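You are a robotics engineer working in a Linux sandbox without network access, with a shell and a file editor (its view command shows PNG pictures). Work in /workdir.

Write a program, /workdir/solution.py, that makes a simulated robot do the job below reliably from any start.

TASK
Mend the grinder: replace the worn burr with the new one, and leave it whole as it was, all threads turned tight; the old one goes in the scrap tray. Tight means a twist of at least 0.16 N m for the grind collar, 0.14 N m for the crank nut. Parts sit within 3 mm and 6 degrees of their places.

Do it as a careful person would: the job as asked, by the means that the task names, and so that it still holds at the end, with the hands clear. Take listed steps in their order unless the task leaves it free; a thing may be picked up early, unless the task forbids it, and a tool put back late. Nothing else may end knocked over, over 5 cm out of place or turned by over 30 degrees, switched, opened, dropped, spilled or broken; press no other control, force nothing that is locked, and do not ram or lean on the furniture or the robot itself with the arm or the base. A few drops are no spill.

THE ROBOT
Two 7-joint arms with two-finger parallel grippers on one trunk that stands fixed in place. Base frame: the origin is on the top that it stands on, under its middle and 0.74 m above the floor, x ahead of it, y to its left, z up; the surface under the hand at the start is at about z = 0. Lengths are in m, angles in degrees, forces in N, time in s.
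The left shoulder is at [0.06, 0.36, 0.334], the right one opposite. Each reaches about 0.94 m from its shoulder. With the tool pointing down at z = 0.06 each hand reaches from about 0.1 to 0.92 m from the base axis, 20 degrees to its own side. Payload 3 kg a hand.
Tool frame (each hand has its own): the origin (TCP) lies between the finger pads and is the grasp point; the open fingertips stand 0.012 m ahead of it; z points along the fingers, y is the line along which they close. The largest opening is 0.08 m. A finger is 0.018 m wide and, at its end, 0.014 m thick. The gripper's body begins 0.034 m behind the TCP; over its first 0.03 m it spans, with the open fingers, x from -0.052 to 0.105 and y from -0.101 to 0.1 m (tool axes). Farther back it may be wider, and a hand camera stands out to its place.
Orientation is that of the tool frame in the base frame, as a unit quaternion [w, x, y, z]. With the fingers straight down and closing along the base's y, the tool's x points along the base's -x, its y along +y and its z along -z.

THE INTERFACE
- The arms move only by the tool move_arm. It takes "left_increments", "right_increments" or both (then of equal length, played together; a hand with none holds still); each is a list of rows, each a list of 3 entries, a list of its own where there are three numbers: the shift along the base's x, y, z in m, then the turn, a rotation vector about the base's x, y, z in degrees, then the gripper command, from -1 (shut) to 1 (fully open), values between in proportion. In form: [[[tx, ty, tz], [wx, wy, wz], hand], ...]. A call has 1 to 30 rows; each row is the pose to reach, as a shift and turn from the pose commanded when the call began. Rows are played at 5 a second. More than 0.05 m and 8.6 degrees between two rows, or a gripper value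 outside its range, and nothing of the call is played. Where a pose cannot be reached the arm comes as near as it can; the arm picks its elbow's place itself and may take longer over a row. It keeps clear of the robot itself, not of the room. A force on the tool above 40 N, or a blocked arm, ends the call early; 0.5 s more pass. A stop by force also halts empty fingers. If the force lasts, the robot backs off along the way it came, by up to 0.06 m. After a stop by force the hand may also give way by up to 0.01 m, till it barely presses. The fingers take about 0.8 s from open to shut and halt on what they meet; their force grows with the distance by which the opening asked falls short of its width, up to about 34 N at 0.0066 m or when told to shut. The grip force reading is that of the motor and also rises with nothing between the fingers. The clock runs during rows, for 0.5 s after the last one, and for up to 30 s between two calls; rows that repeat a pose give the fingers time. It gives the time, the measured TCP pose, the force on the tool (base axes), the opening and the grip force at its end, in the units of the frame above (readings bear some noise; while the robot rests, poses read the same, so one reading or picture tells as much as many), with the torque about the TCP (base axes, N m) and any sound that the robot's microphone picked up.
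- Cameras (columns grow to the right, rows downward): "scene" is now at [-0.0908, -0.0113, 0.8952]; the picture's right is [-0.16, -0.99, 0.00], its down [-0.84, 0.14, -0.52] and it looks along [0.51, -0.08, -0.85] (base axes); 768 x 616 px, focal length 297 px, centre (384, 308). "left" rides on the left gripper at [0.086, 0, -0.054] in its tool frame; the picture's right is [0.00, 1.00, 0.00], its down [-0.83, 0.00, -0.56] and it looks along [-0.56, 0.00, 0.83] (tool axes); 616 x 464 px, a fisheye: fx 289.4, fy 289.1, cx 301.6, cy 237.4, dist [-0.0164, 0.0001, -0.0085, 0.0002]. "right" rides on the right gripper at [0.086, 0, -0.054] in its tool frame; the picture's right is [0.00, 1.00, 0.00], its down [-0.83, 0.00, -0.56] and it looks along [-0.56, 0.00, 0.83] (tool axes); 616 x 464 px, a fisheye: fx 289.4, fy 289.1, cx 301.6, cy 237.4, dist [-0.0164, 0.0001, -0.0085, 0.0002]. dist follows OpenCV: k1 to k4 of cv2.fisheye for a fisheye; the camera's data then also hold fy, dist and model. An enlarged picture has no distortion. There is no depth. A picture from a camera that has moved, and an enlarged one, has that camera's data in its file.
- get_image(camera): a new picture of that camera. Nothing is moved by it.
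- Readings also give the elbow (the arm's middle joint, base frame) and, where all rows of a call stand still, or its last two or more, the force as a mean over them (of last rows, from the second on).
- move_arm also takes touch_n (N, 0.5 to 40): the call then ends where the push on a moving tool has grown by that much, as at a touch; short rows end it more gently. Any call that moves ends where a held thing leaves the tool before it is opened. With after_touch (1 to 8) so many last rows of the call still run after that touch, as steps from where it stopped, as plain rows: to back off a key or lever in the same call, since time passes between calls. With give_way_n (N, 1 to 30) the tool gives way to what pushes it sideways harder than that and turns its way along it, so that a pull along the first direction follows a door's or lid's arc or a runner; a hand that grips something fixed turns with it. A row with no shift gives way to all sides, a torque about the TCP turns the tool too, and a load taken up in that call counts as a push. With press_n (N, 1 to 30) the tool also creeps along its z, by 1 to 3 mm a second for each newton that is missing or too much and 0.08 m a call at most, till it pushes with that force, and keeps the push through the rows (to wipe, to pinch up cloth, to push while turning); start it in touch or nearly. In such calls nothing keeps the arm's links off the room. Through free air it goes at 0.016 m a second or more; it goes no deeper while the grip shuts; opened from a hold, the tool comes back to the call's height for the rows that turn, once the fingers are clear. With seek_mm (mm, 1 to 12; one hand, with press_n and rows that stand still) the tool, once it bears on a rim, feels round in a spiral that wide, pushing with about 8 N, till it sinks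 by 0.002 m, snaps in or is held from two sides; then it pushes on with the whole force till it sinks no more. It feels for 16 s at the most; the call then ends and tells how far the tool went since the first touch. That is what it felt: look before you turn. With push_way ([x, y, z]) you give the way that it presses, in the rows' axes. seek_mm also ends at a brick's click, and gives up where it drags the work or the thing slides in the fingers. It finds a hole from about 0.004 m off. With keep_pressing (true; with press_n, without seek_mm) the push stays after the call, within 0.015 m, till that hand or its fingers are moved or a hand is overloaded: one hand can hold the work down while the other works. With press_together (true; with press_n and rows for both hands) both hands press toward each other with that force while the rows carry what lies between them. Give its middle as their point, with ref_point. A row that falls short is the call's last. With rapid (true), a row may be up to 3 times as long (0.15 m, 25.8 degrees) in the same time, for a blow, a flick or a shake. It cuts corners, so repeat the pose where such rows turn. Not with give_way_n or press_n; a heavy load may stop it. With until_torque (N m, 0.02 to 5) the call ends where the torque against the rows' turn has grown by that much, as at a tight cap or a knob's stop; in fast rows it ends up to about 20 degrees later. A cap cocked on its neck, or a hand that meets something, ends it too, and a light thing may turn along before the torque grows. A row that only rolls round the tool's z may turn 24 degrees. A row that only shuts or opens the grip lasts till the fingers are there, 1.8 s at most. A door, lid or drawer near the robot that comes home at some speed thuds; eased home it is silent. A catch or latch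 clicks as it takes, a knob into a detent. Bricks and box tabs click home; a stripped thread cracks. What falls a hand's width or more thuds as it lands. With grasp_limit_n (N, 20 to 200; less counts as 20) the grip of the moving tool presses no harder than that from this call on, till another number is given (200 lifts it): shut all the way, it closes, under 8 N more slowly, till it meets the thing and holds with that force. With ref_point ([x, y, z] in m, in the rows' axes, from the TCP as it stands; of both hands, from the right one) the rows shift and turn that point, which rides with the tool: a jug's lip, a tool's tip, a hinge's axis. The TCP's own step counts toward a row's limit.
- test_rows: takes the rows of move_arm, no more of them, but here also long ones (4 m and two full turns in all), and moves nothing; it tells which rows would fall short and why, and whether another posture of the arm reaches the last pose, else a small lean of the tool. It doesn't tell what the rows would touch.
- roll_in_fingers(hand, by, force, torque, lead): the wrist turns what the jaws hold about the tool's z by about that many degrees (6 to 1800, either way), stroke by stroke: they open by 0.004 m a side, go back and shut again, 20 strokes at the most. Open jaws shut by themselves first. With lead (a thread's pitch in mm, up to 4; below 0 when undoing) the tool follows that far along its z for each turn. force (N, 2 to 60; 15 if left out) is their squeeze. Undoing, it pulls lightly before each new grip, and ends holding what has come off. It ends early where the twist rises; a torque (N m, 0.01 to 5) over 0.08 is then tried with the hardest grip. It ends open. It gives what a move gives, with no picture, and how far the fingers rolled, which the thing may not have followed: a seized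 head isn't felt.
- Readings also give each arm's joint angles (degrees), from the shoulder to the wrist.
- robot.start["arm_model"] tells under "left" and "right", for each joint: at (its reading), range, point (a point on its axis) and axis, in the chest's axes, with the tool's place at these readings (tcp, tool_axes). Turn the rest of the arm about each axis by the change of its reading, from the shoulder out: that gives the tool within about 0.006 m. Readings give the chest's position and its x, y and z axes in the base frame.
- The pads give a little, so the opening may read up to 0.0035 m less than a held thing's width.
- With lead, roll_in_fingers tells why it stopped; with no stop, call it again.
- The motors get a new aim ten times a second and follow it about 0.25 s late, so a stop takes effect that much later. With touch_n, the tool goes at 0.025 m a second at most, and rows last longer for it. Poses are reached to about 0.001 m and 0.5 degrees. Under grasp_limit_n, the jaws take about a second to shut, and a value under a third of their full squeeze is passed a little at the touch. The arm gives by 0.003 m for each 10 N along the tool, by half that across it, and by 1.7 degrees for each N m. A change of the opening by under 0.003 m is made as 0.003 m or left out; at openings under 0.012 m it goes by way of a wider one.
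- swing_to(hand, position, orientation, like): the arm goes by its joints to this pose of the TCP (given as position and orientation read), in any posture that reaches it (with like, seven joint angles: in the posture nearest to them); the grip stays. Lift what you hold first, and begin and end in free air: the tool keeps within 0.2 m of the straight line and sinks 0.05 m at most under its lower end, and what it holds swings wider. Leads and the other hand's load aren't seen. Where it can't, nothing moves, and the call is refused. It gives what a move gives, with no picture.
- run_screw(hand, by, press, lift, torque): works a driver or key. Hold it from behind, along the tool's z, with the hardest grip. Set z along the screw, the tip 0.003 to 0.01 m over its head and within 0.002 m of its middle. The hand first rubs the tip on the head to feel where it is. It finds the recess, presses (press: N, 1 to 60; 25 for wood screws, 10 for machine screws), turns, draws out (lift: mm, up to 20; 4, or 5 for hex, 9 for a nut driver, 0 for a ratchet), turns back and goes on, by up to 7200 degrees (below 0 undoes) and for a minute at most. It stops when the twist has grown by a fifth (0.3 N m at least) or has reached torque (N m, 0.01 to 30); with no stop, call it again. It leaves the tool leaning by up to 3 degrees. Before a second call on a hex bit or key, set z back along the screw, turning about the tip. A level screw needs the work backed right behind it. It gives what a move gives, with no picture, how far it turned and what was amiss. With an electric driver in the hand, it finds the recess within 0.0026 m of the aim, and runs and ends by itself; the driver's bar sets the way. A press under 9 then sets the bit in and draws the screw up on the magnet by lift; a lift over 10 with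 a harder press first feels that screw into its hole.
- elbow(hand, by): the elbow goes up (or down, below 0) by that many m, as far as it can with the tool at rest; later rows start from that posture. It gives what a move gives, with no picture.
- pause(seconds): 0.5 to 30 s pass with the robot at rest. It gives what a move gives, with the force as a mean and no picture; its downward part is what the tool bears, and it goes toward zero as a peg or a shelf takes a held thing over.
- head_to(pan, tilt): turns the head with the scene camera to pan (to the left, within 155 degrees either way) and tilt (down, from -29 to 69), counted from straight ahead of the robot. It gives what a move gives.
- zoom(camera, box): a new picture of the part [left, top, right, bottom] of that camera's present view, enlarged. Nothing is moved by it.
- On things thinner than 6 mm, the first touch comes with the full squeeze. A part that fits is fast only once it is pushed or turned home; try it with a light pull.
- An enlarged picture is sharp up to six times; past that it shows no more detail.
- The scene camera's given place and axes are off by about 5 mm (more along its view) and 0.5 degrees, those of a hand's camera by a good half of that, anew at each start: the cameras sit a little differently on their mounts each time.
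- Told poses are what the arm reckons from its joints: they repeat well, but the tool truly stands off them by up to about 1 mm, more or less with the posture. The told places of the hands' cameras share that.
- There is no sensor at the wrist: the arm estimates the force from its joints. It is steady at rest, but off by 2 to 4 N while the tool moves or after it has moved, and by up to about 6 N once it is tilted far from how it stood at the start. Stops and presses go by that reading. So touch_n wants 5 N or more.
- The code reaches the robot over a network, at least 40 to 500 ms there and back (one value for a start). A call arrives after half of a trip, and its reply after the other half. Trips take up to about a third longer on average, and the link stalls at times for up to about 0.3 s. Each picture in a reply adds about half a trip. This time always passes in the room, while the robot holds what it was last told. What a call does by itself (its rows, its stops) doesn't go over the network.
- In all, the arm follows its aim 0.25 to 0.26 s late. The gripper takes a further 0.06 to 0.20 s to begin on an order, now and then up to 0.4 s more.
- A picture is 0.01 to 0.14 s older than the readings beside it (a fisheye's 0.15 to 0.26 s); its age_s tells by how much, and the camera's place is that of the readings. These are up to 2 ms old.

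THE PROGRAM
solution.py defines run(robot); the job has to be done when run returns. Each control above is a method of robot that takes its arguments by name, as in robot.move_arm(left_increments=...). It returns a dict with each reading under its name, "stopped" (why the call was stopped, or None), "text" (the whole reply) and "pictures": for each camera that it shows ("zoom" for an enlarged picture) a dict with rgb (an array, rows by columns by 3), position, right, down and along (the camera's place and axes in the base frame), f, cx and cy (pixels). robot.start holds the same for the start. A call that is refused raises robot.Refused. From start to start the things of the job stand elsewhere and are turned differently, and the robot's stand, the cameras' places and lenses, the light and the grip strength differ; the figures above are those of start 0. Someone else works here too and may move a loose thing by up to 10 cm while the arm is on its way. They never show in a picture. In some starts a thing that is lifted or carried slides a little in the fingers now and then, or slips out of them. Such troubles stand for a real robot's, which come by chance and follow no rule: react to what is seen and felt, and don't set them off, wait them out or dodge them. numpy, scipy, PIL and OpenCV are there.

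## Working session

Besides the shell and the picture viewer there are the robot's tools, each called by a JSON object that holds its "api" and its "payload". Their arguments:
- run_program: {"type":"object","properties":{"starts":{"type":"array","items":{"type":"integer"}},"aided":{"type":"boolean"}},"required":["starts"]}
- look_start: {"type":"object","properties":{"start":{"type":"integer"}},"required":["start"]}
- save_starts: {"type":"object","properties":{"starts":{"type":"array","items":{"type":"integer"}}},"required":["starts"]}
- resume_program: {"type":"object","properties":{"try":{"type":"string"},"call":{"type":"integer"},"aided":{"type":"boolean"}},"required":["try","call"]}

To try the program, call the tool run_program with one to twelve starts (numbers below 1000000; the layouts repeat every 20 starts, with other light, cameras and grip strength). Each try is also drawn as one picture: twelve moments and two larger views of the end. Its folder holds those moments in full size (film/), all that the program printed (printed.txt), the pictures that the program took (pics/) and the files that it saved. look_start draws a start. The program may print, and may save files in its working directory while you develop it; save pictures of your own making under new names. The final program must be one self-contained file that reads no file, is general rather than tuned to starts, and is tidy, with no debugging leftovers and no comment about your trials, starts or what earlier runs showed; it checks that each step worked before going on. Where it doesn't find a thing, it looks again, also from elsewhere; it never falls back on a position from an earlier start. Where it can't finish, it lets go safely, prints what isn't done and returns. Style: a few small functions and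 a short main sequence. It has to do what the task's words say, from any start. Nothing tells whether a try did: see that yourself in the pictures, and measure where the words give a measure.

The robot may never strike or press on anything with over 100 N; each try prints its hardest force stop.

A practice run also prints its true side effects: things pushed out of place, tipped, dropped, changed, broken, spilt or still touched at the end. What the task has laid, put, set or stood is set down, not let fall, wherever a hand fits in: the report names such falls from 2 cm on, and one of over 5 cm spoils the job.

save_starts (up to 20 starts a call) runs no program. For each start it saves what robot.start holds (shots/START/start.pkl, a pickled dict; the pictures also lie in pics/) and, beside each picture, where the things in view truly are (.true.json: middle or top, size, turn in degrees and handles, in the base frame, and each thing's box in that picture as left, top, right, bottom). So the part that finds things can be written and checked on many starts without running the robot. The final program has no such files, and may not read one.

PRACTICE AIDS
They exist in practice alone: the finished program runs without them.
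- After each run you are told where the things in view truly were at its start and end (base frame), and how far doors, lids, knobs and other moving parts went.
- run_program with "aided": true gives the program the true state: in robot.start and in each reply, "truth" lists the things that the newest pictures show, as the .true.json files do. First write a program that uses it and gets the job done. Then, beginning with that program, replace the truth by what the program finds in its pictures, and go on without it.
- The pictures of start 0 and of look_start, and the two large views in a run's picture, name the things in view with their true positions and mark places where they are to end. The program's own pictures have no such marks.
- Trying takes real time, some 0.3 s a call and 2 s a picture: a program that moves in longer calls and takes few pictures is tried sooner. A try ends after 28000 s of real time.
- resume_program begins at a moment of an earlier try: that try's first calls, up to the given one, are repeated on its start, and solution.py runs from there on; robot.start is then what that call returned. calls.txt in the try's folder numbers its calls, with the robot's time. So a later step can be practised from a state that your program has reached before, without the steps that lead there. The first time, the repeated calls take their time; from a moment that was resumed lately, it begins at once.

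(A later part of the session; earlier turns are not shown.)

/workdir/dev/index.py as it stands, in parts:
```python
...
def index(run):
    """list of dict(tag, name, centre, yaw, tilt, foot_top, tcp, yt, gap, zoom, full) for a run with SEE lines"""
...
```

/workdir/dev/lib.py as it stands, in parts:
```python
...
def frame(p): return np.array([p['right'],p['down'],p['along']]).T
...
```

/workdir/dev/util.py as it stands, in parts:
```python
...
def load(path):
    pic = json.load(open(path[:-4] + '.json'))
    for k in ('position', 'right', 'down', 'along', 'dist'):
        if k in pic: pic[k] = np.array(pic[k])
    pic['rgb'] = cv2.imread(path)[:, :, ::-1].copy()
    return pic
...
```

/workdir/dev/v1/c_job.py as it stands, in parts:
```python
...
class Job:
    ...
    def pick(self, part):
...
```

```bash
cd /workdir; cat dev/v1/c_job.py
```

```text
def strain(pose):
    reach = np.linalg.norm(pose[:2] - SHOULDER)
    wrist = pose[:2] + 0.21 * np.sin(np.radians(pose[4])) * heading(pose[3])
    shortfalls = (0.35 - np.linalg.norm(wrist - SHOULDER), 0.3 - reach, np.linalg.norm(wrist - SHOULDER) - 0.74,
                  0.24 - np.linalg.norm(wrist), 0.32 - np.linalg.norm(wrist - SHOULDER * [1, -1]))
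    return 4 * np.maximum(shortfalls, 0).sum() + 0.0007 * abs(pose[3] - bearing(pose[:2] - SHOULDER) - 20)


class Job:
    def __init__(self, robot):
        self.robot, self.arm = robot, Arm(robot, 'right')
        T0[0] = self.arm
        self.eyes = Eyes(robot, self.arm)
        self.mounted = [WORN, RING, COLLAR, HOPPER, COVER, CRANK, NUT]
        self.loose, self.held = {}, None
        self.crank_yaw = self.crank_home = -90

    def shape(self, part, xy, foot, yaw):
        if part is CRANK:
            return [Block(xy + heading(yaw) * CRANK_ARM / 2, yaw, (CRANK_ARM / 2, 0), 0.013, foot + 0.014, 0),
                    pillar(xy + heading(yaw) * CRANK_ARM, 0.013, foot + 0.046)]
        return [pillar(xy, part.radius, foot + part.height)]

    def blocks(self, but=None):
        blocks = self.fixed + [self.tray]
        for part in self.mounted:
            blocks += self.shape(part, self.axis, part.seat, self.crank_yaw) if part is not but else []
        for part, xy in self.loose.items():
            blocks += self.shape(part, xy, 0.004, self.crank_yaw) if part is not but else []
        return blocks

    def points(self, pose, gap, part=None):
        points = hand_points(pose, gap)
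        if part:
            length = CRANK_ARM if part is CRANK else 0
            load = lattice((-part.radius - length, part.radius), (-part.radius, part.radius), (-part.hold, -part.hold))
            points = np.vstack([points, Rotation.from_euler('z', pose[3], degrees=True).apply(load) + pose[:3]])
        return points

    def route(self, goal):
        start, blocks = self.arm.pose, self.blocks()
        for z in max(start[2], goal[2]) + np.arange(0, 0.35, 0.02):
            ends = at_height(start, z), at_height(goal, z)
            if all(clearance(self.points(pose, self.arm.gap, self.held), blocks) > 0.015 for pose in line(*ends, 0.015)):
                return [*ends, goal]

    def travel(self, goal, gap=None):
        route = self.route(np.array(goal, float))
        if not route:
            raise Trouble('no free way')
        for pose in route:
            if np.abs(pose - self.arm.pose).max() > 0.002:
                self.arm.move(pose, gap)

    def reachable(self, pose, hover):
        route = self.route(at_height(pose, pose[2] + hover))
        return route and self.arm.reaches(*route, pose)

    def survey(self):
        left = Arm(self.robot, 'left')
        left.move([0.36, 0.50, 0.45, left.pose[3], 0])
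        self.robot.head_to(pan=0, tilt=62)
        for point in ([0.3, -0.2, 0], [0.3, 0.15, 0], [0.55, -0.3, 0.1]):
            self.eyes.zoom('scene', np.array(point), 0.3)
        t = self.eyes.truth
        self.axis = np.array(t['crank nut']['centre'][:2])
        leaflet, tray = t['leaflet'], t['mill scrap']
        self.fixed = [Block(self.axis, 0, (0.056, 0.056), 0.002, 0.077, 0), Block(self.axis, 0, (0.01, 0.08), 0.003, 0.01, 0),
                      Block(self.axis, 0, (0.07, 0.015), 0.002, 0.04, 0),
                      pillar(self.axis, 0.026, 0.096), pillar(self.axis, 0.014, POST_TOP + 0.01),
                      Block(np.array(leaflet['centre'][:2]), leaflet['yaw'], (0.21, 0), 0.012, 0.275, 0.365),
                      pillar(np.zeros(2), 0.08, 0.03), pillar(SHOULDER, 0.11, 0.03), pillar(SHOULDER * [1, -1], 0.11, 0.03)]
        self.tray = Block(np.array(tray['top'][:2]), tray['yaw'], (0.075, 0.06), 0.003, 0.036, 0)
        self.loose[NEW] = np.array(t['new burr']['centre'][:2])

    def calibrate(self):
        for yaw, tilt, z in ((20, 45, 0.25), (90, 45, 0.25), (150, 45, 0.235), (200, 0, 0.24), (90, 0, 0.26), (-20, 0, 0.24)):
            self.travel([*self.axis, z, yaw, tilt])
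            self.eyes.see(NUT, self.axis, 0.18, 'calib', 0.1 if yaw == 90 else 0.05)

    def grip(self, part):
        self.arm.fingers(0)
        log('grip', part.name, self.arm.opening, self.arm.position, self.arm.force, self.arm.reply['right_finger_force'])
        if abs(self.arm.opening - part.width) > 0.003:
            raise Trouble('the %s is not in the fingers' % part.name)
        self.held = part

    def check(self, tag):
        part = self.held
        self.eyes.see(part, self.arm.position[:2], self.arm.position[2] - part.hold + part.height, tag)
        if abs(self.arm.opening - part.width) > 0.003:
            self.eyes.zoom('scene', np.r_[self.arm.position[:2], 0], 0.3)
            log(self.eyes.truth)
            raise Trouble('the %s was lost' % part.name)

    def stroke(self, part, z, start, end, lead, first, pull=0.0, turn=23, **options):
        arm, wide, shut = self.arm, part.width + 0.012, part.width - 0.008
        begin = np.r_[self.axis, z, start, part.tilt]
        back = [arm.pose] + line(arm.pose, begin, turn=23 if part is NUT else 8.2) + [begin] * 2
        if not first:
            arm.play(back, [wide] * (len(back) - 1) + [shut])
        ahead = line(begin, np.r_[self.axis, z + lead, end, part.tilt], turn=turn)
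        ahead += [ahead[-1] + [0, 0, pull, 0, 0]] * (2 if pull else 0)
        return arm.play(ahead, [shut] * len(ahead), **options)

    def unscrew(self, part, pitch, start, end):
        arm, z = self.arm, part.seat + part.hold
        lead = pitch * (end - start) / 360
        self.travel([*self.axis, max(z + 0.05, 0.225), start, part.tilt], min(0.08, part.width + 0.02))
        self.eyes.see(part, self.axis, part.seat + part.height, 'mounted')
        arm.to_height(z, step=0.02)
        self.grip(part)
        self.check('gripped')
        for count in range(20):
            self.stroke(part, z, start, end, lead, count == 0, 0.003, 23 if part is NUT else 8.2)
            z += lead
            log('stroke', count, 'rise %.4f' % (arm.position[2] - z), arm.force, arm.opening)
            if arm.position[2] - z > 0.002:
                return
        raise Trouble('the %s does not come off' % part.name)

    def take(self, part, yaw, tilt):
        z = part.seat + part.hold
        self.travel([*self.axis, max(z + 0.05, 0.225), yaw, tilt], min(0.08, part.width + 0.02))
        self.eyes.see(part, self.axis, part.seat + part.height, 'mounted')
        self.arm.to_height(z, step=0.02)
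        self.grip(part)
        self.check('gripped')

    def lift_off(self):
        part = self.held
        self.mounted.remove(part)
        self.arm.to_height(self.arm.pose[2] + 0.012, 0, step=0.004)
        self.arm.to_height(POST_TOP + 0.016 + part.hold)
        self.check('lifted')

    def parking(self, part):
        spots = lattice((0.1, 0.62), (-0.4, 0.3), (0, 0), step=0.02)[:, :2]
        blocks = self.blocks()
        options = []
        for xy in spots:
            room = clearance(np.r_[xy, 0][None], blocks) - part.radius
            if room > 0.045:
                for turn in (-40, -20, 0, 20, 40, 60, 80):
                    yaw = bearing(xy - SHOULDER) + turn
                    pose = [*xy, part.hold, yaw, part.tilt]
                    options.append((np.linalg.norm(xy - self.axis) - min(room, 0.07) + strain(pose), pose))
        for _, pose in sorted(options):
            pose = np.array(pose)
            if clearance(self.points(pose, min(0.08, part.width + 0.02), part), blocks) > 0.025:
                if self.reachable(pose, 0.05):
                    return pose
                log('unreachable', pose)
        raise Trouble('no place for the %s' % part.name)

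    def set_down(self, pose):
        part, arm = self.held, self.arm
        self.travel(at_height(pose, pose[2] + 0.05))
        self.check('carried')
        arm.to_height(pose[2] + 0.008)
        arm.touch(pose[2] - 0.0015)
        log('set down', part.name, arm.position, 'expected', pose)
        arm.fingers(min(0.08, part.width + 0.02))
        self.held, self.loose[part] = None, pose[:2]
        arm.to_height(pose[2] + 0.05)
        self.eyes.see(part, pose[:2], pose[2] - part.hold + part.height, 'parked', 0.1 if part is CRANK else None)

    def park(self):
        part = self.held
        pose = self.parking(part)
        self.set_down(pose)
        if part is CRANK:
            self.crank_yaw = pose[3] - 180

    def grasp_pose(self, part, xy, z, yaws):
        blocks = self.blocks(but=part)
        options = []
        for yaw in yaws:
            pose = np.r_[xy, z, yaw, part.tilt]
            room = clearance(self.points(pose, min(0.08, part.width + 0.02)), blocks)
            if room > 0.004:
                options.append((strain(pose) - 10 * min(room, 0.03), list(pose)))
        for _, pose in sorted(options):
            if self.reachable(np.array(pose), 0.05):
                return np.array(pose)
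        raise Trouble('the %s cannot be reached' % part.name)

    def pick(self, part):
        arm = self.arm
        for attempt in range(4):
            xy = self.loose[part]
            yaws = [self.crank_yaw % 360 - 180] if part is CRANK else bearing(xy - SHOULDER) + np.arange(-40, 111, 10)
            pose = self.grasp_pose(part, xy, part.hold, yaws)
            self.travel(at_height(pose, pose[2] + 0.05), min(0.08, part.width + 0.02))
            t = self.eyes.see(part, xy, part.height, 'loose', 0.1 if part is CRANK else None)
            self.loose[part] = self.eyes.where(part, t)
            if part is CRANK:
                self.crank_yaw = t['yaw']
            if np.linalg.norm(self.loose[part] - xy) < 0.01:
                break
            log('MOVED', part.name, xy, self.loose[part])
            self.eyes.zoom('scene', np.r_[self.loose[part], 0], 0.2)
        arm.move([*self.loose[part], *arm.pose[2:]])
        arm.to_height(part.hold, step=0.02)
        self.grip(part)
        del self.loose[part]
        self.check('gripped')
        arm.to_height(part.hold + 0.05)
        self.check('lifted')
        return t['yaw'] - arm.pose[3]

    def insert(self, yaw, entry, proud=0.0):
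        part, arm = self.held, self.arm
        home = part.seat + part.hold + proud
        self.travel([*self.axis, POST_TOP + 0.016 + part.hold, yaw, part.tilt])
        self.check('over post')
        for attempt in range(5):
            arm.touch(home - 0.004)
            log('insert', part.name, 'high by %.4f' % (arm.position[2] - home), arm.position, arm.force)
            if arm.position[2] < home + 0.002:
                self.check('inserted')
                self.mounted.append(part)
                return
            if attempt == 0:
                arm.play([at_height(arm.pose, arm.pose[2] - 0.003)] * 2)
                log('pressed, high by %.4f' % (arm.position[2] - home), arm.position, arm.force)
                arm.play([at_height(arm.pose, arm.position[2] + 0.001)])
                continue
            arm.play([arm.pose] * 4, press_n=8, seek_mm=4, push_way=[0, 0, -1])
            arm.adopt()
        raise Trouble('the %s does not go in' % part.name)

    def release(self):
        part = self.held
        self.arm.fingers(min(0.08, part.width + 0.02))
        self.held = None
        self.arm.to_height(max(0.225, self.arm.pose[2] + 0.05))
        self.eyes.see(part, self.axis, part.seat + part.height, 'released')

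    def screw(self, part, pitch, start, end, turns, torque):
        arm = self.arm
        z, lead = arm.position[2], pitch * (end - start) / 360
        for count in range(20):
            near = (count + 2) * (start - end) > turns * 360
            done = self.stroke(part, z, start, end, lead - 0.001 * (count == 0), count == 0, 0, 10 if near and part is NUT else 23 if part is NUT else 8.2, until_torque=torque)
            log('stroke', count, 'z %.4f' % (arm.position[2] - z - lead), arm.force, arm.reply['right_torque'], arm.opening, arm.pose[3])
            z = max(z + lead, part.seat + part.hold)
            if not done:
                proof = arm.pose - [0, 0, 0, 3, 0]
                arm.play([proof] * 4)
                twist = arm.reply['right_torque'][2]
                arm.adopt()
                log('proof', twist, 'lag %.1f' % (arm.pose[3] - proof[3]), arm.opening)
                self.eyes.see(part, self.axis, part.seat + part.height, 'proof')
                if twist > 0.3:
                    return
            if (count - 1) * (start - end) > turns * 360:
                return log('NO PROOF')
        raise Trouble('the %s does not get tight' % part.name)


def run(robot):
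    job = Job(robot)
    arm = job.arm
    try:
        job.survey()
        job.unscrew(NUT, 0.001, -20, 210); job.lift_off(); job.park()
        for part in CRANK, COVER, HOPPER:
            job.take(part, 90, 45); job.lift_off(); job.park()
        job.unscrew(COLLAR, 0.002, 25, 140); job.lift_off(); job.park()
        job.take(RING, 90, 45); job.lift_off(); job.park()
        job.take(WORN, 90, 0); job.lift_off()
        job.eyes.zoom('scene', np.r_[job.tray.centre, 0], 0.2)
        t = job.eyes.truth['mill scrap']; log('tray', t, job.tray)
        job.tray = job.tray._replace(centre=np.array(t['top'][:2]), yaw=t['yaw'])
        job.set_down(np.r_[job.tray.centre, WORN.hold + 0.004, 70, 0])
        turn = job.pick(NEW)
        job.insert(90 + wrap(-90 - turn - 90, 60), 0); job.release()
        job.pick(RING); job.insert(90, 0); job.release()
        job.pick(COLLAR); job.insert(140, 0, 0.006); job.screw(COLLAR, 0.002, 140, 25, 3, 0.5); job.release()
        job.pick(HOPPER); job.insert(90, 0, 0.001)
        z = arm.pose[2]
        for k in range(1, 8):
            arm.play([at_height(arm.pose, z - 0.002 * k)] * 2)
            log('push', k, arm.position, arm.force)
            if 'snap' in arm.reply['text'] or arm.force[2] > 33: break
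        arm.play([at_height(arm.pose, arm.position[2])])
        job.release()
        job.pick(COVER); job.insert(90, 0); job.release()
        job.pick(CRANK); job.insert(90, 0); job.crank_yaw = -90; job.release()
        job.pick(NUT); job.insert(210, 0, 0.006); job.screw(NUT, 0.001, 210, -20, 6, 0.3); job.release()
        job.travel([*job.axis, 0.3, 90, 45]); job.eyes.see(CRANK, job.axis, 0.18, 'end', 0.1)
        log('DONE'); print('DONE')
    except Trouble as trouble:
        log('TROUBLE', trouble); print('TROUBLE', trouble); job.eyes.zoom('scene', np.zeros(3), 1); log(job.eyes.truth)
```

```bash
cd /workdir; cat dev/v2/a_shapes.py dev/v2/b_view.py
```

```text
"""Replace the grinder's worn burr with the right arm, guided by the head and hand cameras."""
from collections import namedtuple

import cv2
import numpy as np
from scipy.optimize import least_squares
from scipy.spatial import ConvexHull
from scipy.spatial.transform import Rotation


# ---------------------------------------------------------------- shapes
# A shape is a list of convex pieces, each an array of points. Sizes are written in mm and kept in m.

def disc(radius, z, sides=32, x=0):
    angles = (np.arange(sides) + 0.5) * 2 * np.pi / sides
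    corner = radius / np.cos(np.pi / sides)
    return np.c_[x + corner * np.cos(angles), corner * np.sin(angles), np.full(sides, z)] / 1000


def turned(*profile, **kind):
    rings = [disc(radius, z, **kind) for radius, z in profile]
    return [np.vstack(pair) for pair in zip(rings, rings[1:])]


def box(*spans, step=np.inf):
    axes = [np.linspace(a, b, 2 + int((b - a) / step) if b > a else 1) for a, b in spans]
    return np.stack(np.meshgrid(*axes), -1).reshape(-1, 3) / 1000


def face(z, *radii, sides=32):
    return [disc(radius, z + 0.05 * index * np.sign(z - 1), sides) for index, radius in enumerate(radii)]


# seat: height of its foot in the grinder; hold, tilt: height of the TCP over its foot and lean of the hand;
# waist: where it is held when it is not upright; period: the turn after which it looks the same (0 if round).
class Part(namedtuple('Part', 'name seat hold tilt width waist period body top under')):
    __hash__, __eq__ = object.__hash__, object.__eq__


BURR_BODY = turned((13.5, 0), (13, 8), (8, 30), (8, 92)) + turned((6, 92), (6, 104), sides=6)
BURR_TOP = [disc(7.9, 92)] + face(104, 6, 3.9, sides=6)
NUT = Part('crank nut', 0.181, 0.0155, 0, 0.024, (0, 0, 0.008), 0,
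           turned((12, 0), (12, 15.5)), face(15.5, 12, 3.8), face(0, 12, 3.8))
CRANK = Part('crank', 0.168, 0.0165, 45, 0.0235, (0.077, 0, 0.034), 360,
             turned((12, 0), (12, 13), sides=12) + [box((12, 82), (-6, 6), (2, 10))]
             + turned((6, 10), (11, 32), (11, 40), (7, 46), x=77),
             [box((11, 82), (-6, 6), (10, 10)), disc(12, 13, 12), disc(6.8, 13.05, 6), disc(11, 36, x=77)], [])
COVER = Part('hopper cover', 0.145, 0.0235, 45, 0.057, (0, 0, 0.012), 0,
             turned((25, 0), (25, 7)) + turned((28.7, 7), (28.7, 18)), face(18, 28.7, 8.7), face(0, 25, 8.7))
HOPPER = Part('hopper', 0.110, 0.031, 45, 0.058, (0, 0, 0.028), 0,
              turned((19.5, 0), (19.5, 8), (29, 20), (29, 42)), face(42, 29, 26), face(0, 19.5, 17))
COLLAR = Part('grind collar', 0.084, 0.030, 45, 0.058, (0, 0, 0.017), 0,
              turned((28.7, 0), (28.7, 34)), face(34, 28.7, 20.5), face(0, 28.7, 25))
RING = Part('grinding ring', 0.076, 0.035, 45, 0.042, (0, 0, 0.015), 0,
            turned((21, 0), (21, 30)), face(30, 21, 16.5), face(0, 21, 15))
WORN = Part('worn burr', 0.076, 0.088, 45, 0.016, (0, 0, 0.06), 60, BURR_BODY, BURR_TOP, [])
NEW = WORN._replace(name='new burr')
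STACK = [NUT, CRANK, COVER, HOPPER, COLLAR, RING]
POST_TOP = 0.1905

BASE = ([box((-55, 55), (-55, 55), (0, 76)), box((-55, 55), (-55, 55), (76, 76))]
        + turned((25, 76), (25, 95)) + turned((4, 95), (4, 191)))
TRAY = [box((-75, 75), (-60, 60), (0, 35)), box((-75, 75), (-60, 60), (35, 35))]
LEAFLET = [np.vstack([box((-96, 96), (-210, 210), (0, 0)), box((0, 0), (-210, 210), (265, 265))])]

Spot = namedtuple('Spot', 'place turn score', defaults=(Rotation.identity(), 0))


def turn_of(yaw, lean=0, spin=0):
    return Rotation.from_euler('ZYZ', [yaw, lean, spin], degrees=True)


def placed(shape, spot):
    return [piece @ spot.turn.as_matrix().T + spot.place for piece in shape]


def heading(angle):
    return np.array([np.cos(np.radians(angle)), np.sin(np.radians(angle)), 0])


def bearing(vector):
    return np.degrees(np.arctan2(vector[1], vector[0]))


def facing(spot):
    return bearing(spot.turn.apply([1, 0, 0]))


def wrap(angle, period=360):
    return (angle + period / 2) % period - period / 2


def apart(a, b):
    return np.linalg.norm(a[:2] - b[:2])


# ---------------------------------------------------------------- seeing

def project(picture, points):
    x, y, z = ((points - picture['position']) @ picture[axis] for axis in ('right', 'down', 'along'))
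    scale = 1 / np.maximum(z, 1e-6)
    if picture.get('model') == 'fisheye':
        radius = np.hypot(x, y) + 1e-9
        angle = np.arctan2(radius, z)
        scale = angle * np.polyval(np.r_[picture['dist'][::-1], 1], angle ** 2) / radius
    return np.stack([picture['cx'] + picture['f'] * scale * x,
                     picture['cy'] + picture.get('fy', picture['f']) * scale * y], -1)


def blurred(image, sigma):
    return cv2.GaussianBlur(image.astype(np.float32), (0, 0), sigma)


def edges(image):
    """Each edge as a thin ridge of height one, its direction coded without regard to which side is brighter."""
    smooth = blurred(image, 1)
    x, y = (np.atleast_3d(cv2.Sobel(smooth, -1, *way)) for way in ((1, 0), (0, 1)))
    xx, yy, xy = (x * x).sum(2), (y * y).sum(2), (x * y).sum(2)
    power = xx + yy
    grain = 1 + 12 * np.median(power[smooth.any(2)]) if image.ndim == 3 else 1
    return np.dstack([xx - yy, 2 * xy]) / (cv2.dilate(power, np.ones((5, 5))) + np.float32(grain))[..., None]


def borders(mask):
    """The border of a region, each piece of it pointing inward."""
    return np.dstack(np.gradient(blurred(mask > 0, 1.5)))


class View:
    """A picture laid onto a level square: columns run along the base's x, rows along its y."""

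    def __init__(self, picture, centre, half, step):
        self.eye, self.corner, self.step = picture['position'], centre - [half, half, 0], step
        span = np.arange(0, 2 * half, step)
        self.points = self.corner + np.dstack([*np.meshgrid(span, span), np.zeros((len(span),) * 2)])
        smooth = blurred(picture['rgb'], 0.4 * step * picture['f'] / np.linalg.norm(centre - self.eye))
        self.rgb = cv2.remap(smooth, project(picture, self.points).astype(np.float32), None, cv2.INTER_LINEAR)
        self.logs = np.log(blurred(self.rgb, 1) + 5)
        self.green = self.logs[..., 1:2] - self.logs[..., ::2]
        self.code, self.field = edges, edges(self.rgb)

    def only(self, mask):
        """Match shapes against this region from now on, not against the picture's edges."""
        self.code, self.field = borders, borders(mask)
        return self

    def table(self):
        """Where the picture has the table's green, judged against its own colour cast."""
        seen = self.green[self.rgb.any(2)]
        usual = np.median(seen[seen.sum(1) >= np.median(seen.sum(1))], 0)
        return (self.green > usual - [0.1, 0.13]).all(2) & self.rgb.any(2)

    def reddest(self):
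        red = (self.green[..., 0] < -0.45) & (self.green[..., 1] < 0.25)
        column, row = cv2.minMaxLoc(blurred(red, 0.04 / self.step))[3]
        return self.points[row, column]

    def pixels(self, points):
        rays = points - self.eye
        return (self.eye + rays * (self.corner[2] - self.eye[2]) / rays[:, 2:] - self.corner)[:, :2] / self.step

    def sketch(self, pieces):
        outlines = [self.pixels(p) for p in sorted(pieces, key=lambda p: -np.linalg.norm(p.mean(0) - self.eye))]
        corner = np.floor(np.vstack(outlines).min(0)) - 5
        size = (np.vstack(outlines).max(0) - corner + 6).astype(int)
        canvas = np.zeros(size[::-1] * 3, np.uint8)
        for index, outline in enumerate(outlines):
            hull = cv2.convexHull(np.int32(16 * (3 * (outline - corner) + 1)))
            cv2.fillConvexPoly(canvas, hull, 80 + index * 67 % 170, shift=4)
        return cv2.resize(canvas, tuple(size), interpolation=cv2.INTER_AREA), corner

    def fit(self, shape, spot, reach):
        """Slide the drawn shape to where the picture bears it out best."""
        pieces = placed(shape, spot)
        canvas, corner = self.sketch(pieces)
        pattern, slack = self.code(canvas), int(reach / self.step) + 1
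        size = canvas.shape[1] + 2 * slack, canvas.shape[0] + 2 * slack
        window = cv2.warpAffine(self.field, np.c_[np.eye(2), slack - corner], size)
        scores = cv2.matchTemplate(window, pattern, cv2.TM_CCORR) / (pattern ** 2).sum()
        _, score, _, peak = cv2.minMaxLoc(cv2.resize(scores, None, fx=3, fy=3, interpolation=cv2.INTER_CUBIC))
        nearness = (self.eye[2] - np.vstack(pieces)[:, 2].mean()) / (self.eye[2] - self.corner[2])
        shift = ((np.array(peak) - 1) / 3 - slack) * self.step * nearness
        return Spot(spot.place + [*shift, 0], spot.turn, score)

    def best(self, shape, spots, reach, turns=(0,)):
        ranked = sorted((self.fit(shape, spot, reach) for spot in spots), key=lambda spot: -spot.score)
        closer = [Spot(spot.place, turn_of(turn) * spot.turn) for spot in ranked[:3] for turn in turns]
        return max((self.fit(shape, spot, reach / 4) for spot in closer), key=lambda spot: spot.score)

    def strays(self, known, wall):
        """Middles of the small things on the table that the known pieces do not account for."""
        hidden = np.uint8(self.points[..., 0] > wall)
        for piece in known:
            cv2.fillConvexPoly(hidden, cv2.convexHull(np.int32(self.pixels(piece))), 1)
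        detail = abs(self.logs - blurred(self.logs, 3)).max(2)
        marked = cv2.morphologyEx(np.uint8(~self.table() | (detail > 0.1)), cv2.MORPH_CLOSE, np.ones((5, 5)))
        marked = cv2.morphologyEx(marked & ~cv2.dilate(hidden, np.ones((9, 9))), cv2.MORPH_OPEN, np.ones((4, 4)))
        _, _, sizes, middles = cv2.connectedComponentsWithStats(marked)
        self.marked = marked
        return [self.corner + [*middle * self.step, 0] for size, middle in zip(sizes[1:], middles[1:])
                if size[2:4].max() * self.step < 0.17]
```

```bash
cd /workdir; cat dev/lib.py dev/t6.py dev/t10.py
```

```text
import sys, pickle, glob, json, time, os
sys.path.insert(0,'/workdir/dev')
exec(open('/workdir/dev/v2/a_shapes.py').read()+open('/workdir/dev/v2/b_view.py').read())
from util import load, save
from index import index
np.set_printoptions(precision=2,suppress=True,linewidth=220)
P={'crank nut':NUT,'grinder crank':CRANK,'hopper cover':COVER,'copper hopper':HOPPER,'grind collar':COLLAR,'grinding ring':RING,'worn burr':WORN,'new burr':NEW}
def frame(p): return np.array([p['right'],p['down'],p['along']]).T
def fix(p,t): return dict(p,position=p['position']+frame(p)@t)
def draw(v,shape,spot,size=300):
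    im=np.clip(v.rgb,0,255).astype(np.uint8); k=size/im.shape[0]
    im=cv2.resize(im,(size,size),interpolation=cv2.INTER_CUBIC)
    for pc in placed(shape,spot):
        cv2.polylines(im,[cv2.convexHull(np.int32(((v.pixels(pc)+0.5)*k-0.5)*16))],True,(0,255,255),1,cv2.LINE_AA,4)
    return im
def sheet(path,ims,cols):
    ims=list(ims)+[ims[0]*0]*(-len(ims)%cols)
    save(path,np.vstack([np.hstack(ims[i:i+cols]) for i in range(0,len(ims),cols)]))
def label(im,t): cv2.putText(im,t,(3,12),0,0.42,(255,255,0),1,cv2.LINE_AA); return im
MOUNT=np.array([0,-0.0411,-0.093])
def loadz(d):
    p=load(d['zoom']); q=load(d['full'])
    p['position']=d['tcp']+(p['position']-q['position'])+frame(p)@MOUNT
    return p
from lib import *
S=(2,3,4,5,6,7,8,9,10,11,12,13); CAL={}
for s in S:
    o,n=index(f'runs/019_start{s}')
    if n!=len(o): print('index mismatch',s,n,len(o))
    pics=[loadz(d) for d in o if d['tag']=='calib']; c=o[0]['centre']
    t=np.zeros(3); axis=np.r_[c[:2],NUT.seat]
    for it,reach in enumerate((0.015,0.004)):
        A=[];b=[];sc=[]
        for p in pics:
            q=fix(p,t); top=axis+[0,0,0.0155]
            v=View(q,top,0.018+reach,0.0002 if it else 0.0003); f=v.best(NUT.top,[Spot(axis)],reach); sc.append(f.score)
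            ray=f.place+[0,0,0.0155]-q['position']; ray/=np.linalg.norm(ray); N=np.eye(3)-np.outer(ray,ray)
            A.append(N@np.c_[frame(p),-np.eye(3)[:,:2]]); b.append(N@(axis-f.place))
        A=np.vstack(A); b=np.hstack(b); x=np.linalg.lstsq(A,b,rcond=None)[0]
        t=t+x[:3]; axis=axis+[*x[3:],0]
    print(s,'t',t*1000,'axis err',(axis-c)[:2]*1000,'res',np.linalg.norm((A@x-b).reshape(-1,3),axis=1)*1000,'sc',np.array(sc))
    CAL[s]=(t,axis)
pickle.dump(CAL,open('pics/cal2.pkl','wb'))
print(np.mean([CAL[s][0] for s in S],0)*1000)
from lib import *
def anywhere(view, shape, yaws, near):
    places = box((near, 650), (-450, 350), (0, 0), step=130)
    spots=[Spot(p, turn_of(y)) for p in places for y in yaws]
    f=view.best(shape,spots,0.08,range(-6,7,2))
    other=max(s.score for s in (view.fit(shape,s,0.08) for s in spots) if apart(s.place,f.place)>0.1)
    return f, other
MILL = BASE[:1] + turned((29,84),(29,163))
for s in map(int,sys.argv[1:]):
    p=load(f'shots/{s}/pics/000_scene.png'); T={x['name']:x for x in json.load(open(f'shots/{s}/pics/000_scene.true.json'))['things']}
    v=View(p,np.array([0.8,0.15,0]),0.25,0.004); line='%4d'%s
    prof=np.median(v.green[...,0],0); wall=v.points[0,2+(prof[:-4]-prof[4:]).argmax(),0]
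    v=View(p,np.array([wall-0.57,-0.1,0]),0.55,0.003)
    rep=lambda f,other,name,key,off,per: ' | %.2f/%.2f e%4.0f%4.0f y%3.0f'%(f.score,other,*(f.place[:2]-T[name][key][:2])*1000,wrap(facing(f)-T[name]['yaw']-off,per))
    f=v.best(TRAY,[Spot(v.reddest(),turn_of(y)) for y in range(0,180,10)],0.05,range(-4,5,2)); line+=rep(f,0,'mill scrap','top',0,180)
    v.only(~v.table())
    for name,shape,yaws,key,off,per,near in (('crank nut',MILL,range(0,90,15),'centre',0,90,250),('leaflet',LEAFLET,range(-48,49,6),'centre',90,180,400)):
        f,other=anywhere(v,shape,yaws,near); line+=rep(f,other,name,key,off,per)
    print(line,'| %.3f'%(wall-T['crank nut']['centre'][0]),flush=True)
```

```bash
cd /workdir; cat dev/util.py dev/index.py dev/t7.py dev/t8.py dev/t11.py dev/mont.py; ls runs; ls runs/020_start18; cat shots/0/pics/000_scene.true.json | head -c 5000
```

```text
import json, numpy as np, cv2, glob, sys
def load(path):
    pic = json.load(open(path[:-4] + '.json'))
    for k in ('position', 'right', 'down', 'along', 'dist'):
        if k in pic: pic[k] = np.array(pic[k])
    pic['rgb'] = cv2.imread(path)[:, :, ::-1].copy()
    return pic
def proj(pic, P):
    d = np.asarray(P, float) - pic['position']
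    x, y, z = d @ pic['right'], d @ pic['down'], d @ pic['along']
    if pic.get('model') == 'fisheye':
        r = np.hypot(x, y) + 1e-12; th = np.arctan2(r, z); k = pic['dist']
        t = th * (1 + k[0]*th**2 + k[1]*th**4 + k[2]*th**6 + k[3]*th**8)
        return np.stack([pic['cx'] + pic['f']*t*x/r, pic['cy'] + pic['fy']*t*y/r], -1)
    return np.stack([pic['cx'] + pic['f']*x/z, pic['cy'] + pic['f']*y/z], -1)
def ortho(pic, origin, ex, ey, xr, yr, ppm, grid=0.01):
    """resample the picture on the plane origin + a ex + b ey (b grows upward in the output)"""
    a = np.arange(xr[0], xr[1], 1/ppm); b = np.arange(yr[1], yr[0], -1/ppm)
    A, B = np.meshgrid(a, b)
    P = np.array(origin) + A[..., None]*np.array(ex) + B[..., None]*np.array(ey)
    uv = proj(pic, P).astype(np.float32)
    im = cv2.remap(pic['rgb'], uv[..., 0], uv[..., 1], cv2.INTER_CUBIC)
    if grid:
        ov = im.copy()
        for g in np.arange(np.ceil(xr[0]/grid), xr[1]/grid):
            u = int(round((g*grid - xr[0])*ppm)); cv2.line(ov, (u, 0), (u, im.shape[0]), (0, 255, 255) if g else (255, 0, 0), 1)
        for g in np.arange(np.ceil(yr[0]/grid), yr[1]/grid):
            v = int(round((yr[1] - g*grid)*ppm)); cv2.line(ov, (0, v), (im.shape[1], v), (0, 255, 255) if g else (255, 0, 0), 1)
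        im = cv2.addWeighted(im, 0.7, ov, 0.3, 0)
        for g in np.arange(np.ceil(xr[0]/grid), xr[1]/grid):
            cv2.putText(im, '%d' % round(g*grid*1000), (int((g*grid - xr[0])*ppm)-8, 12), 0, 0.35, (255, 255, 0), 1)
        for g in np.arange(np.ceil(yr[0]/grid), yr[1]/grid):
            cv2.putText(im, '%d' % round(g*grid*1000), (2, int((yr[1] - g*grid)*ppm)+4), 0, 0.35, (255, 255, 0), 1)
    return im
def save(path, im): cv2.imwrite(path, np.ascontiguousarray(im[:, :, ::-1]))
import re, glob, json, numpy as np, os
def index(run):
    """list of dict(tag, name, centre, yaw, tilt, foot_top, tcp, yt, gap, zoom, full) for a run with SEE lines"""
    src = run + '/log.txt' if os.path.exists(run + '/log.txt') else run + '/printed.txt'
    pics = sorted(glob.glob(run + '/pics/*.png'), key=lambda p: int(os.path.basename(p).split('_')[0]))
    pairs = []
    for i, p in enumerate(pics):
        if p.endswith('_right.png') and not os.path.basename(p).startswith('000'):
            z = pics[i + 1] if i + 1 < len(pics) and pics[i + 1].endswith('zoom.png') else None
            pairs.append((p, z))
    out = []
    for l in open(src):
        m = re.match(r'\s*([\d.]+) SEE (calib|mounted|gripped|lifted|carried|parked|loose|between|over post|inserted|released|proof|end) ([a-z ]+) (None|\((\[.*?\]), (\S+), (\d+), (\[.*?\])\)) tcp \[(.*?)\] \[(.*?)\] gap (\S+)', l)
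        if m:
            d = dict(tag=m.group(2), name=m.group(3), tcp=np.array(m.group(9).split(), float), yt=np.array(m.group(10).split(), float), gap=float(m.group(11)))
            if m.group(4) != 'None':
                d.update(centre=np.array(eval(m.group(5))), yaw=float(m.group(6)), tilt=int(m.group(7)), ft=eval(m.group(8)))
            out.append(d)
    for d, (p, z) in zip(out, pairs):
        d['full'], d['zoom'] = p, z
    return out, len(pairs)
if __name__ == '__main__':
    import sys
    o, n = index(sys.argv[1]); print(len(o), n)
    for d in o: print(d['tag'], '|', d['name'], '|', d['zoom'][-12:-9] if d.get('zoom') else None, end=' ; ')
from lib import *
from collections import defaultdict
CAL=pickle.load(open('pics/cal2.pkl','rb'))
def see(part,pic,spot,reach=0.006,turns=(0,)):
    pts=np.vstack(placed(part.top,spot)); lo,hi=pts.min(0),pts.max(0)
    centre=(lo+hi)/2; centre[2]=placed(part.top,spot)[-2 if part is not CRANK else 1][0,2]
    step=max(0.00015,part.width/130)*STEP
    v=View(pic,centre,(hi-lo).max()/2+reach+0.01,step)
    return v,v.best(part.top,[Spot(spot.place,turn_of(t)*spot.turn) for t in turns],reach)
STEP=float(sys.argv[1]) if len(sys.argv)>1 else 1
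if __name__=='__main__':
  T=defaultdict(list)
  for s,(t,axis) in CAL.items():
    o,n=index(f'runs/019_start{s}'); ref=None; hold={}
    for d in o:
        if d['tag'] in('calib','between','proof','end') or 'centre' not in d or not d['zoom']: continue
        part=P[d['name']]; pic=fix(loadz(d),t); tag=d['tag']; yaw=d['yt'][0]
        if part is CRANK and tag not in('parked','loose'): continue
        inhand=tag in('gripped','lifted','carried','over post','inserted')
        if tag=='gripped': hold[part]=part.hold
        if inhand: place=d['tcp']-[0,0,part.hold]
        elif tag in('mounted','released'): place=np.r_[axis[:2],part.seat]
        else: place=np.r_[d['centre'][:2]-(0.038*heading(d['yaw'])[:2] if part is CRANK else 0),0.004 if part is WORN else 0]
        turns=np.arange(-30,30,3) if part.period==60 else np.arange(-6,6.1,1) if part is CRANK else (0,)
        v,f=see(part,pic,Spot(place,turn_of(d['yaw'])),turns=turns)
        e=turn_of(-yaw).apply(f.place-place)[:2]*1000
        if tag=='gripped': ref=e
        key=(part.name,'held' if inhand else 'table' if tag in('parked','loose') else 'seat')
        T[key].append((f.score,*e,*( (e-ref) if tag in('lifted','carried','over post') else (np.nan,np.nan)),wrap(facing(f)-d['yaw']),s,tag,draw(v,part.top,f,240)))
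  ims=[]
  for k,r in T.items():
    a=np.array([x[:6] for x in r],float)
    print('%-14s %-5s n=%3d score min %.2f med %.2f | e mean'%(*k,len(a),a[:,0].min(),np.median(a[:,0])),a[:,1:3].mean(0),'sd',a[:,1:3].std(0),'| drift max',np.nanmax(abs(a[:,3:5]),0) if k[1]=='held' else '','| yaw %.1f max %.1f'%(a[:,5].mean(),abs(a[:,5]).max()))
    w=r[a[:,0].argmin()]; ims.append(label(w[-1],'%s %s %d %s %.2f'%(k[0][-6:],k[1],w[6],w[7],w[0])))
  sheet('pics/m1.png',ims,8)
from t7 import *
CAL=pickle.load(open('pics/cal2.pkl','rb'))
for s in (4,6,9,10):
    t,axis=CAL[s]; o,n=index(f'runs/019_start{s}'); line=''
    for d in o:
        tag=d['tag']
        if tag not in('gripped','lifted','carried','over post','inserted') or 'centre' not in d: continue
        part=P[d['name']]; pic=fix(loadz(d),t); yaw=d['yt'][0]
        place=d['tcp']-[0,0,part.hold]
        v,f=see(part,pic,Spot(place,turn_of(d['yaw'])))
        e=turn_of(-yaw).apply(f.place-place)[:2]*1000
        if tag=='gripped': print(line); line='%d %-13s'%(s,part.name)
        line+=' | %s %5.1f %5.1f (%.2f) dz%4.1f'%(tag[:2],*e,f.score,(d['ft'][0]-place[2])*1000)
    print(line)
from lib import *
ims=[]
for s in (3,11,15,1028,1034,1023):
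    p=load(f'shots/{s}/pics/000_scene.png'); T={x['name']:x for x in json.load(open(f'shots/{s}/pics/000_scene.true.json'))['things']}
    wall=T['crank nut']['centre'][0]+0.42
    v=View(p,np.array([wall-0.62,-0.15,0]),0.6,0.004)
    table=v.table(); lum=v.logs.mean(2); dark=~table&~v.red()&(lum<np.median(lum[table])+0.1)|(lum<np.median(lum[table])-0.7)&~v.red()
    m=np.dstack([v.red(),table,dark]).astype(np.uint8)*200
    o=lambda im: np.ascontiguousarray(im.transpose(1,0,2)[::-1,::-1])
    ims.append(np.vstack([o(v.rgb.astype(np.uint8)),o(m)]))
    tr=np.array(T['mill scrap']['top']); w=View(p,tr,0.04,0.004); print(s,np.percentile(w.green,[5,50,95]),np.percentile(w.logs[...,1]-w.logs[...,2],[5,50,95]))
    w=View(p,np.array(T['hopper cover']['centre']),0.02,0.002); print('  cover',np.percentile(w.green,[5,50,95]),np.percentile(w.logs[...,1]-w.logs[...,2],[5,50,95]))
sheet('pics/m1.png',ims,6)
import sys
from PIL import Image, ImageDraw
# usage: mont.py out cols size files...
out, cols, size = sys.argv[1], int(sys.argv[2]), int(sys.argv[3])
fs = sys.argv[4:]
rows = (len(fs) + cols - 1) // cols
ims = [Image.open(f).convert('RGB') for f in fs]
hh = max(int(size * im.height / im.width) for im in ims)
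W = Image.new('RGB', (cols * size, rows * hh))
for i, (f, im) in enumerate(zip(fs, ims)):
    im = im.resize((size, int(size * im.height / im.width)), Image.LANCZOS)
    ImageDraw.Draw(im).text((3, 3), '/'.join(f.split('/')[-3::2]), fill=(255, 255, 0))
    W.paste(im, ((i % cols) * size, (i // cols) * hh))
W.save(out)
002_start1
003_start1
004_start1
005_start1
006_start1
007_start1
008_start1
009_start1
010_start1
011_start1
012_start1
013_start19
014_start1
015_start1
016_start1
017_start1
018_start0
018_start7
019_start10
019_start11
019_start12
019_start13
019_start2
019_start3
019_start4
019_start5
019_start6
019_start7
019_start8
019_start9
020_start14
020_start15
020_start16
020_start17
020_start18
020_start19
020_start22
020_start23
020_start27
020_start29
020_start30
020_start33
calls.txt
film
film.png
log.txt
pics
printed.txt
solution.py
{"time_s": 0.0, "things": [{"name": "new burr", "centre": [0.276, -0.24, 0.052], "size": [0.028, 0.026, 0.104], "yaw": -50.0, "tilt": 0, "foot_top_z": [0.0, 0.104], "box": [432, 332, 444, 352]}, {"name": "hopper cover", "centre": [0.37, -0.1, 0.155], "size": [0.058, 0.057, 0.019], "yaw": -90.0, "tilt": 0, "foot_top_z": [0.145, 0.164], "box": [380, 295, 400, 313]}, {"name": "grinder crank", "centre": [0.37, -0.138, 0.188], "size": [0.099, 0.024, 0.044], "yaw": -90.0, "tilt": 3, "foot_top_z": [0.164, 0.213], "box": [386, 288, 421, 305]}, {"name": "grind collar", "centre": [0.37, -0.1, 0.101], "size": [0.058, 0.058, 0.034], "yaw": -90.0, "tilt": 0, "foot_top_z": [0.084, 0.118], "box": [380, 310, 399, 324]}, {"name": "copper hopper", "centre": [0.37, -0.1, 0.131], "size": [0.058, 0.058, 0.042], "yaw": -90.0, "tilt": 0, "foot_top_z": [0.11, 0.152], "box": [380, 306, 400, 317]}, {"name": "crank nut", "centre": [0.37, -0.1, 0.189], "size":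 [0.025, 0.024, 0.016], "yaw": -90.0, "tilt": 0, "foot_top_z": [0.181, 0.197], "box": [386, 292, 395, 302]}, {"name": "mill scrap", "top": [0.287, 0.09, 0.004], "size": [0.144, 0.114], "yaw": -90.0}, {"name": "leaflet", "centre": [0.593, -0.372, 0.133], "size": [0.42, 0.193, 0.265], "yaw": -109.0, "tilt": 0, "foot_top_z": [0.0, 0.265], "box": [392, 194, 534, 296]}]}
```

View /workdir/start0/pics/000_scene.png

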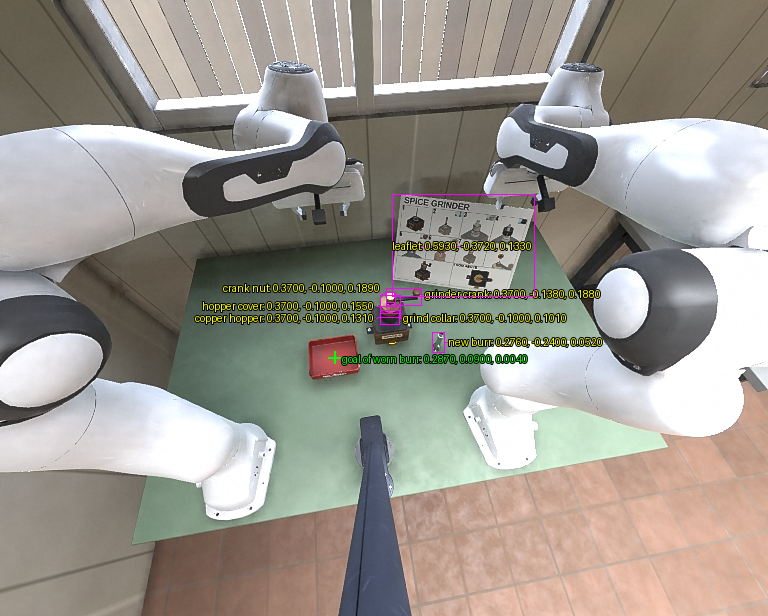

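```bash
cd /workdir
cat > dev/t12.py <<'E'
from lib import *
for s in (2,5,9):
    o,n=index(f'runs/019_start{s}'); c=o[0]['centre']
    print(s,' '.join('%s:%.1f,%.1f'%(d['tag'][:2],*(d['tcp']-c)[:2]*1000) for d in o if d['tag'] in('calib','mounted','over post','released')))
d=o[3]; p=load(d['zoom']); q=load(d['full'])
print(frame(p)-frame(q), p['position']-q['position'], {k:v for k,v in p.items() if k not in('rgb','right','down','along')})
E
python dev/t12.py; head -c 1500 runs/019_start2/calls.txt; grep -h "insert" runs/020_start*/log.txt | grep -v SEE | awk '{print $3,$4,$7}' | sort | awk '{k=$1" "$2; a[k]=a[k]" "$3*1000} END{for(k in a) print k":"a[k]}'
```

```text
2 ca:0.1,-0.0 ca:-0.7,-0.0 ca:0.3,-0.1 ca:-0.2,0.1 ca:-0.4,-0.2 ca:0.2,-0.2 mo:0.1,-0.4 mo:0.3,-0.1 mo:0.9,-0.1 mo:-0.2,-1.0 mo:0.5,-0.0 mo:0.1,0.7 mo:1.5,-1.5
5 ca:0.1,0.3 ca:-0.1,0.0 ca:-0.5,0.4 ca:-0.5,-0.6 ca:-0.1,-0.4 ca:0.0,0.0 mo:-0.2,-0.1 mo:0.1,-0.3 mo:-0.6,-0.9 mo:-0.3,0.5 mo:-0.7,-0.7 mo:-0.3,-0.4 mo:0.1,-0.1 ov:-0.1,-0.1 re:-0.7,-0.2 ov:0.3,-0.5 re:-0.3,-0.5 ov:0.1,0.1 re:-1.4,0.0 ov:0.0,-0.8 re:0.1,-0.4 ov:-0.8,0.4 re:0.0,-0.5 ov:-0.2,-0.9 re:0.1,-0.5 ov:0.4,0.0 re:-0.4,-0.3
9 ca:0.0,0.2 ca:-0.1,0.1 ca:-0.4,0.0 ca:0.0,-0.1 ca:0.2,0.0 ca:0.0,0.3 mo:0.0,0.2 mo:0.6,0.5 mo:1.0,0.1 mo:0.2,-0.4 mo:0.5,-0.6 mo:0.6,1.1 mo:0.0,0.9 ov:0.7,0.4 re:0.6,0.7 ov:0.2,0.8 re:0.8,-0.2 ov:0.8,-0.9 re:-1.0,-0.3 ov:0.7,-0.3 re:0.8,-1.0 ov:-0.1,-0.9 re:0.4,-0.7 ov:1.0,-1.6 re:0.4,-1.0
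[[0. 0. 0.]
 [0. 0. 0.]
 [0. 0. 0.]] [ 0. -0.  0.] {'position': array([ 0.45, -0.02,  0.29]), 'f': 791.2, 'cx': 314.9, 'cy': 269.5, 'age_s': 0.22}
1 2.3 s move_arm
2 3.5 s head_to
3 3.6 s get_image
4 3.7 s zoom
5 3.8 s get_image
6 3.9 s zoom
7 4.0 s get_image
8 4.1 s zoom
9 6.2 s move_arm
10 7.7 s move_arm
11 7.8 s get_image
12 7.9 s zoom
13 10.3 s move_arm
14 10.4 s get_image
15 10.5 s zoom
16 12.8 s move_arm
17 13.6 s move_arm
18 13.7 s get_image
19 13.8 s zoom
20 14.6 s move_arm
21 17.0 s move_arm
22 17.7 s move_arm
23 17.8 s get_image
24 17.9 s zoom
25 18.7 s move_arm
26 22.1 s move_arm
27 22.2 s get_image
28 22.3 s zoom
29 25.7 s move_arm
30 26.4 s move_arm
31 26.5 s get_image
32 26.6 s zoom
33 28.0 s move_arm
34 28.0 s get_image
35 28.1 s zoom
36 29.4 s move_arm
37 30.7 s move_arm
38 30.8 s get_image
39 30.9 s zoom
40 33.9 s move_arm
41 39.2 s move_arm
42 42.2 s move_arm
43 47.1 s move_arm
44 50.1 s move_arm
45 54.5 s move_arm
46 57.5 s move_arm
47 61.9 s move_arm
48 64.8 s move_arm
49 70.1 s move_arm
50 73.1 s move_arm
51 78.2 s move_arm
52 81.1 s move_arm
53 86.4 s move_arm
54 89.3 s move_arm
55 94.1 s move_arm
56 97.1 s move_arm
57 101.5 s move_arm
58 104.4 s move_arm
59 105.8 s move_arm
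60 106.6 s move_arm
61 106.7 s get_image
62 106.8 s zoom
63 107.3 s test_rows
64 111.5 s move_arm
65 113.4 s move_arm
66 113.4 s get_image
67 113.5 s zoom
68 114.6 s move_arm
69 116.0 s move_arm
70 117.1 s move_arm
71 118.1 s move_arm
72 118.2 s get_image
73 118.3 s zoom
74 120.7 s move_arm
75 123.5 s move_arm
76 125.0 s move_arm
77 125.1 s get_image
78 125.2 s zoom
79 126.4 s move_arm
80 127.7 s move_arm
81 127.8 s get_image
8copper hopper: 0.7 0.9 5.3 5.9
hopper cover: -0.1 0.1
grind collar: -0.6 0.2
grinding ring: -0.2 -0.2
crank nut: 0.6 1.9
new burr: 0 0 3.2 3.3 3.4 3.4 3.4
grinder crank: -0.4 -0.6 11 11.5
```

```bash
cd /workdir; for f in runs/020_start*/log.txt runs/019_start*/printed.txt; do grep -B1 -A1 -h "heard.*snap" $f | grep push | awk '{printf "%s:%s ", $3, $NF}'; echo -n "| "; done; echo; grep -h "left the tool" runs/020_start*/log.txt runs/019_start*/printed.txt | cut -c1-260; grep -h "reply" runs/020_start*/log.txt | sed 's/^ *[0-9.]* *reply//' | cut -c1-110 | sed 's/[0-9.-]\+/N/g' | sort | uniq -c | sort -rn | head -20; grep -h proof runs/020_start*/log.txt | grep -v SEE | awk '{printf "%s ", $3}'
```

```text
| | | | | | | | | 3:21.9] 4:24.8] | 3:20.1] 4:23.5] | | 3:21.5] 4:26.3] | 3:22.9] 4:29.5] | 4:25.3] 5:] | | | | 2:12.4] 3:] | 3:17.7] 4:22.9] | 3:22.4] 4:27.8] | | 3:17.1] 4:] | 3:25.6] 4:30.8] | 
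 103.3    reply stopped in row 13 (right hand): the held thing left the tool; the comm ['heard: thud'] [0.3732 0.0546 0.2418] [-1.9 -2.1  0.1]
stopped in row 13 (right hand): the held thing left the tool; the commanded pose is now the measured one
 329.9    reply stopped in row 6 (right hand): the held thing left the tool; the comma ['heard: thud'] [ 0.2956 -0.274   0.314 ] [-0.5 -2.2 -0.9]
stopped in row 6 (right hand): the held thing left the tool; the commanded pose is now the measured one
 138.5    reply stopped in row 10 (right hand): the held thing left the tool; the comm ['heard: thud'] [ 0.2785 -0.0166  0.2215] [-0.6 -0.4  0.5]
      6  stopped in row N (right hand): it sank and bears again, or is held fro ['the right tool went since the first 
      3  stopped in row N (right hand): the arm was blocked (hand on something  ['the right wrist leant on something, 
      2  stopped in row N (right hand): the torque grew by the amount asked; th [] [ N N  N] [N  N
      2   ['heard: pop'] [ N N  N] [N N N]
      1  stopped in row N (right hand): the torque grew by the amount asked; th [] [ N N  N] [ N N
      1  stopped in row N (right hand): the torque grew by the amount asked; th [] [ N N    N ] [ N N
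      1  stopped in row N (right hand): the torque grew by the amount asked; t [] [N N N] [N N  N 
      1  stopped in row N (right hand): the torque grew by the amount asked; t [] [N N N] [N  N  
      1  stopped in row N (right hand): the torque grew by the amount asked; t [] [N N N ] [N N N
      1  stopped in row N (right hand): the torque grew by the amount asked; t [] [N N N ] [N  N  
      1  stopped in row N (right hand): the torque grew by the amount asked; t [] [N N   N] [N N N
      1  stopped in row N (right hand): the torque grew by the amount asked; t [] [ N N  N ] [N  N
      1  stopped in row N (right hand): the held thing left the tool; the comma ['heard: thud'] [ N N   N
      1  stopped in row N (right hand): the held thing left the tool; the comm ['heard: thud'] [N N N]
      1  stopped in row N (right hand): the force on the tool passed its limit  ['the right wrist leant on something, 
      1  stopped in row N (right hand): the arm was blocked (hand on something ['the right wrist leant on something, 
      1   ['heard: snap'] [N N N] [N N N]
      1   ['heard: snap'] [ N N  N] [N N N]
      1   ['heard: pop'] [N N N] [N  N N]
      1   ['heard: pop'] [N   N N] [N  N N]
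0.25 0.24 0.14 0.3 0.5 0.11 -0.01 0.23 0.45 0.44 
```

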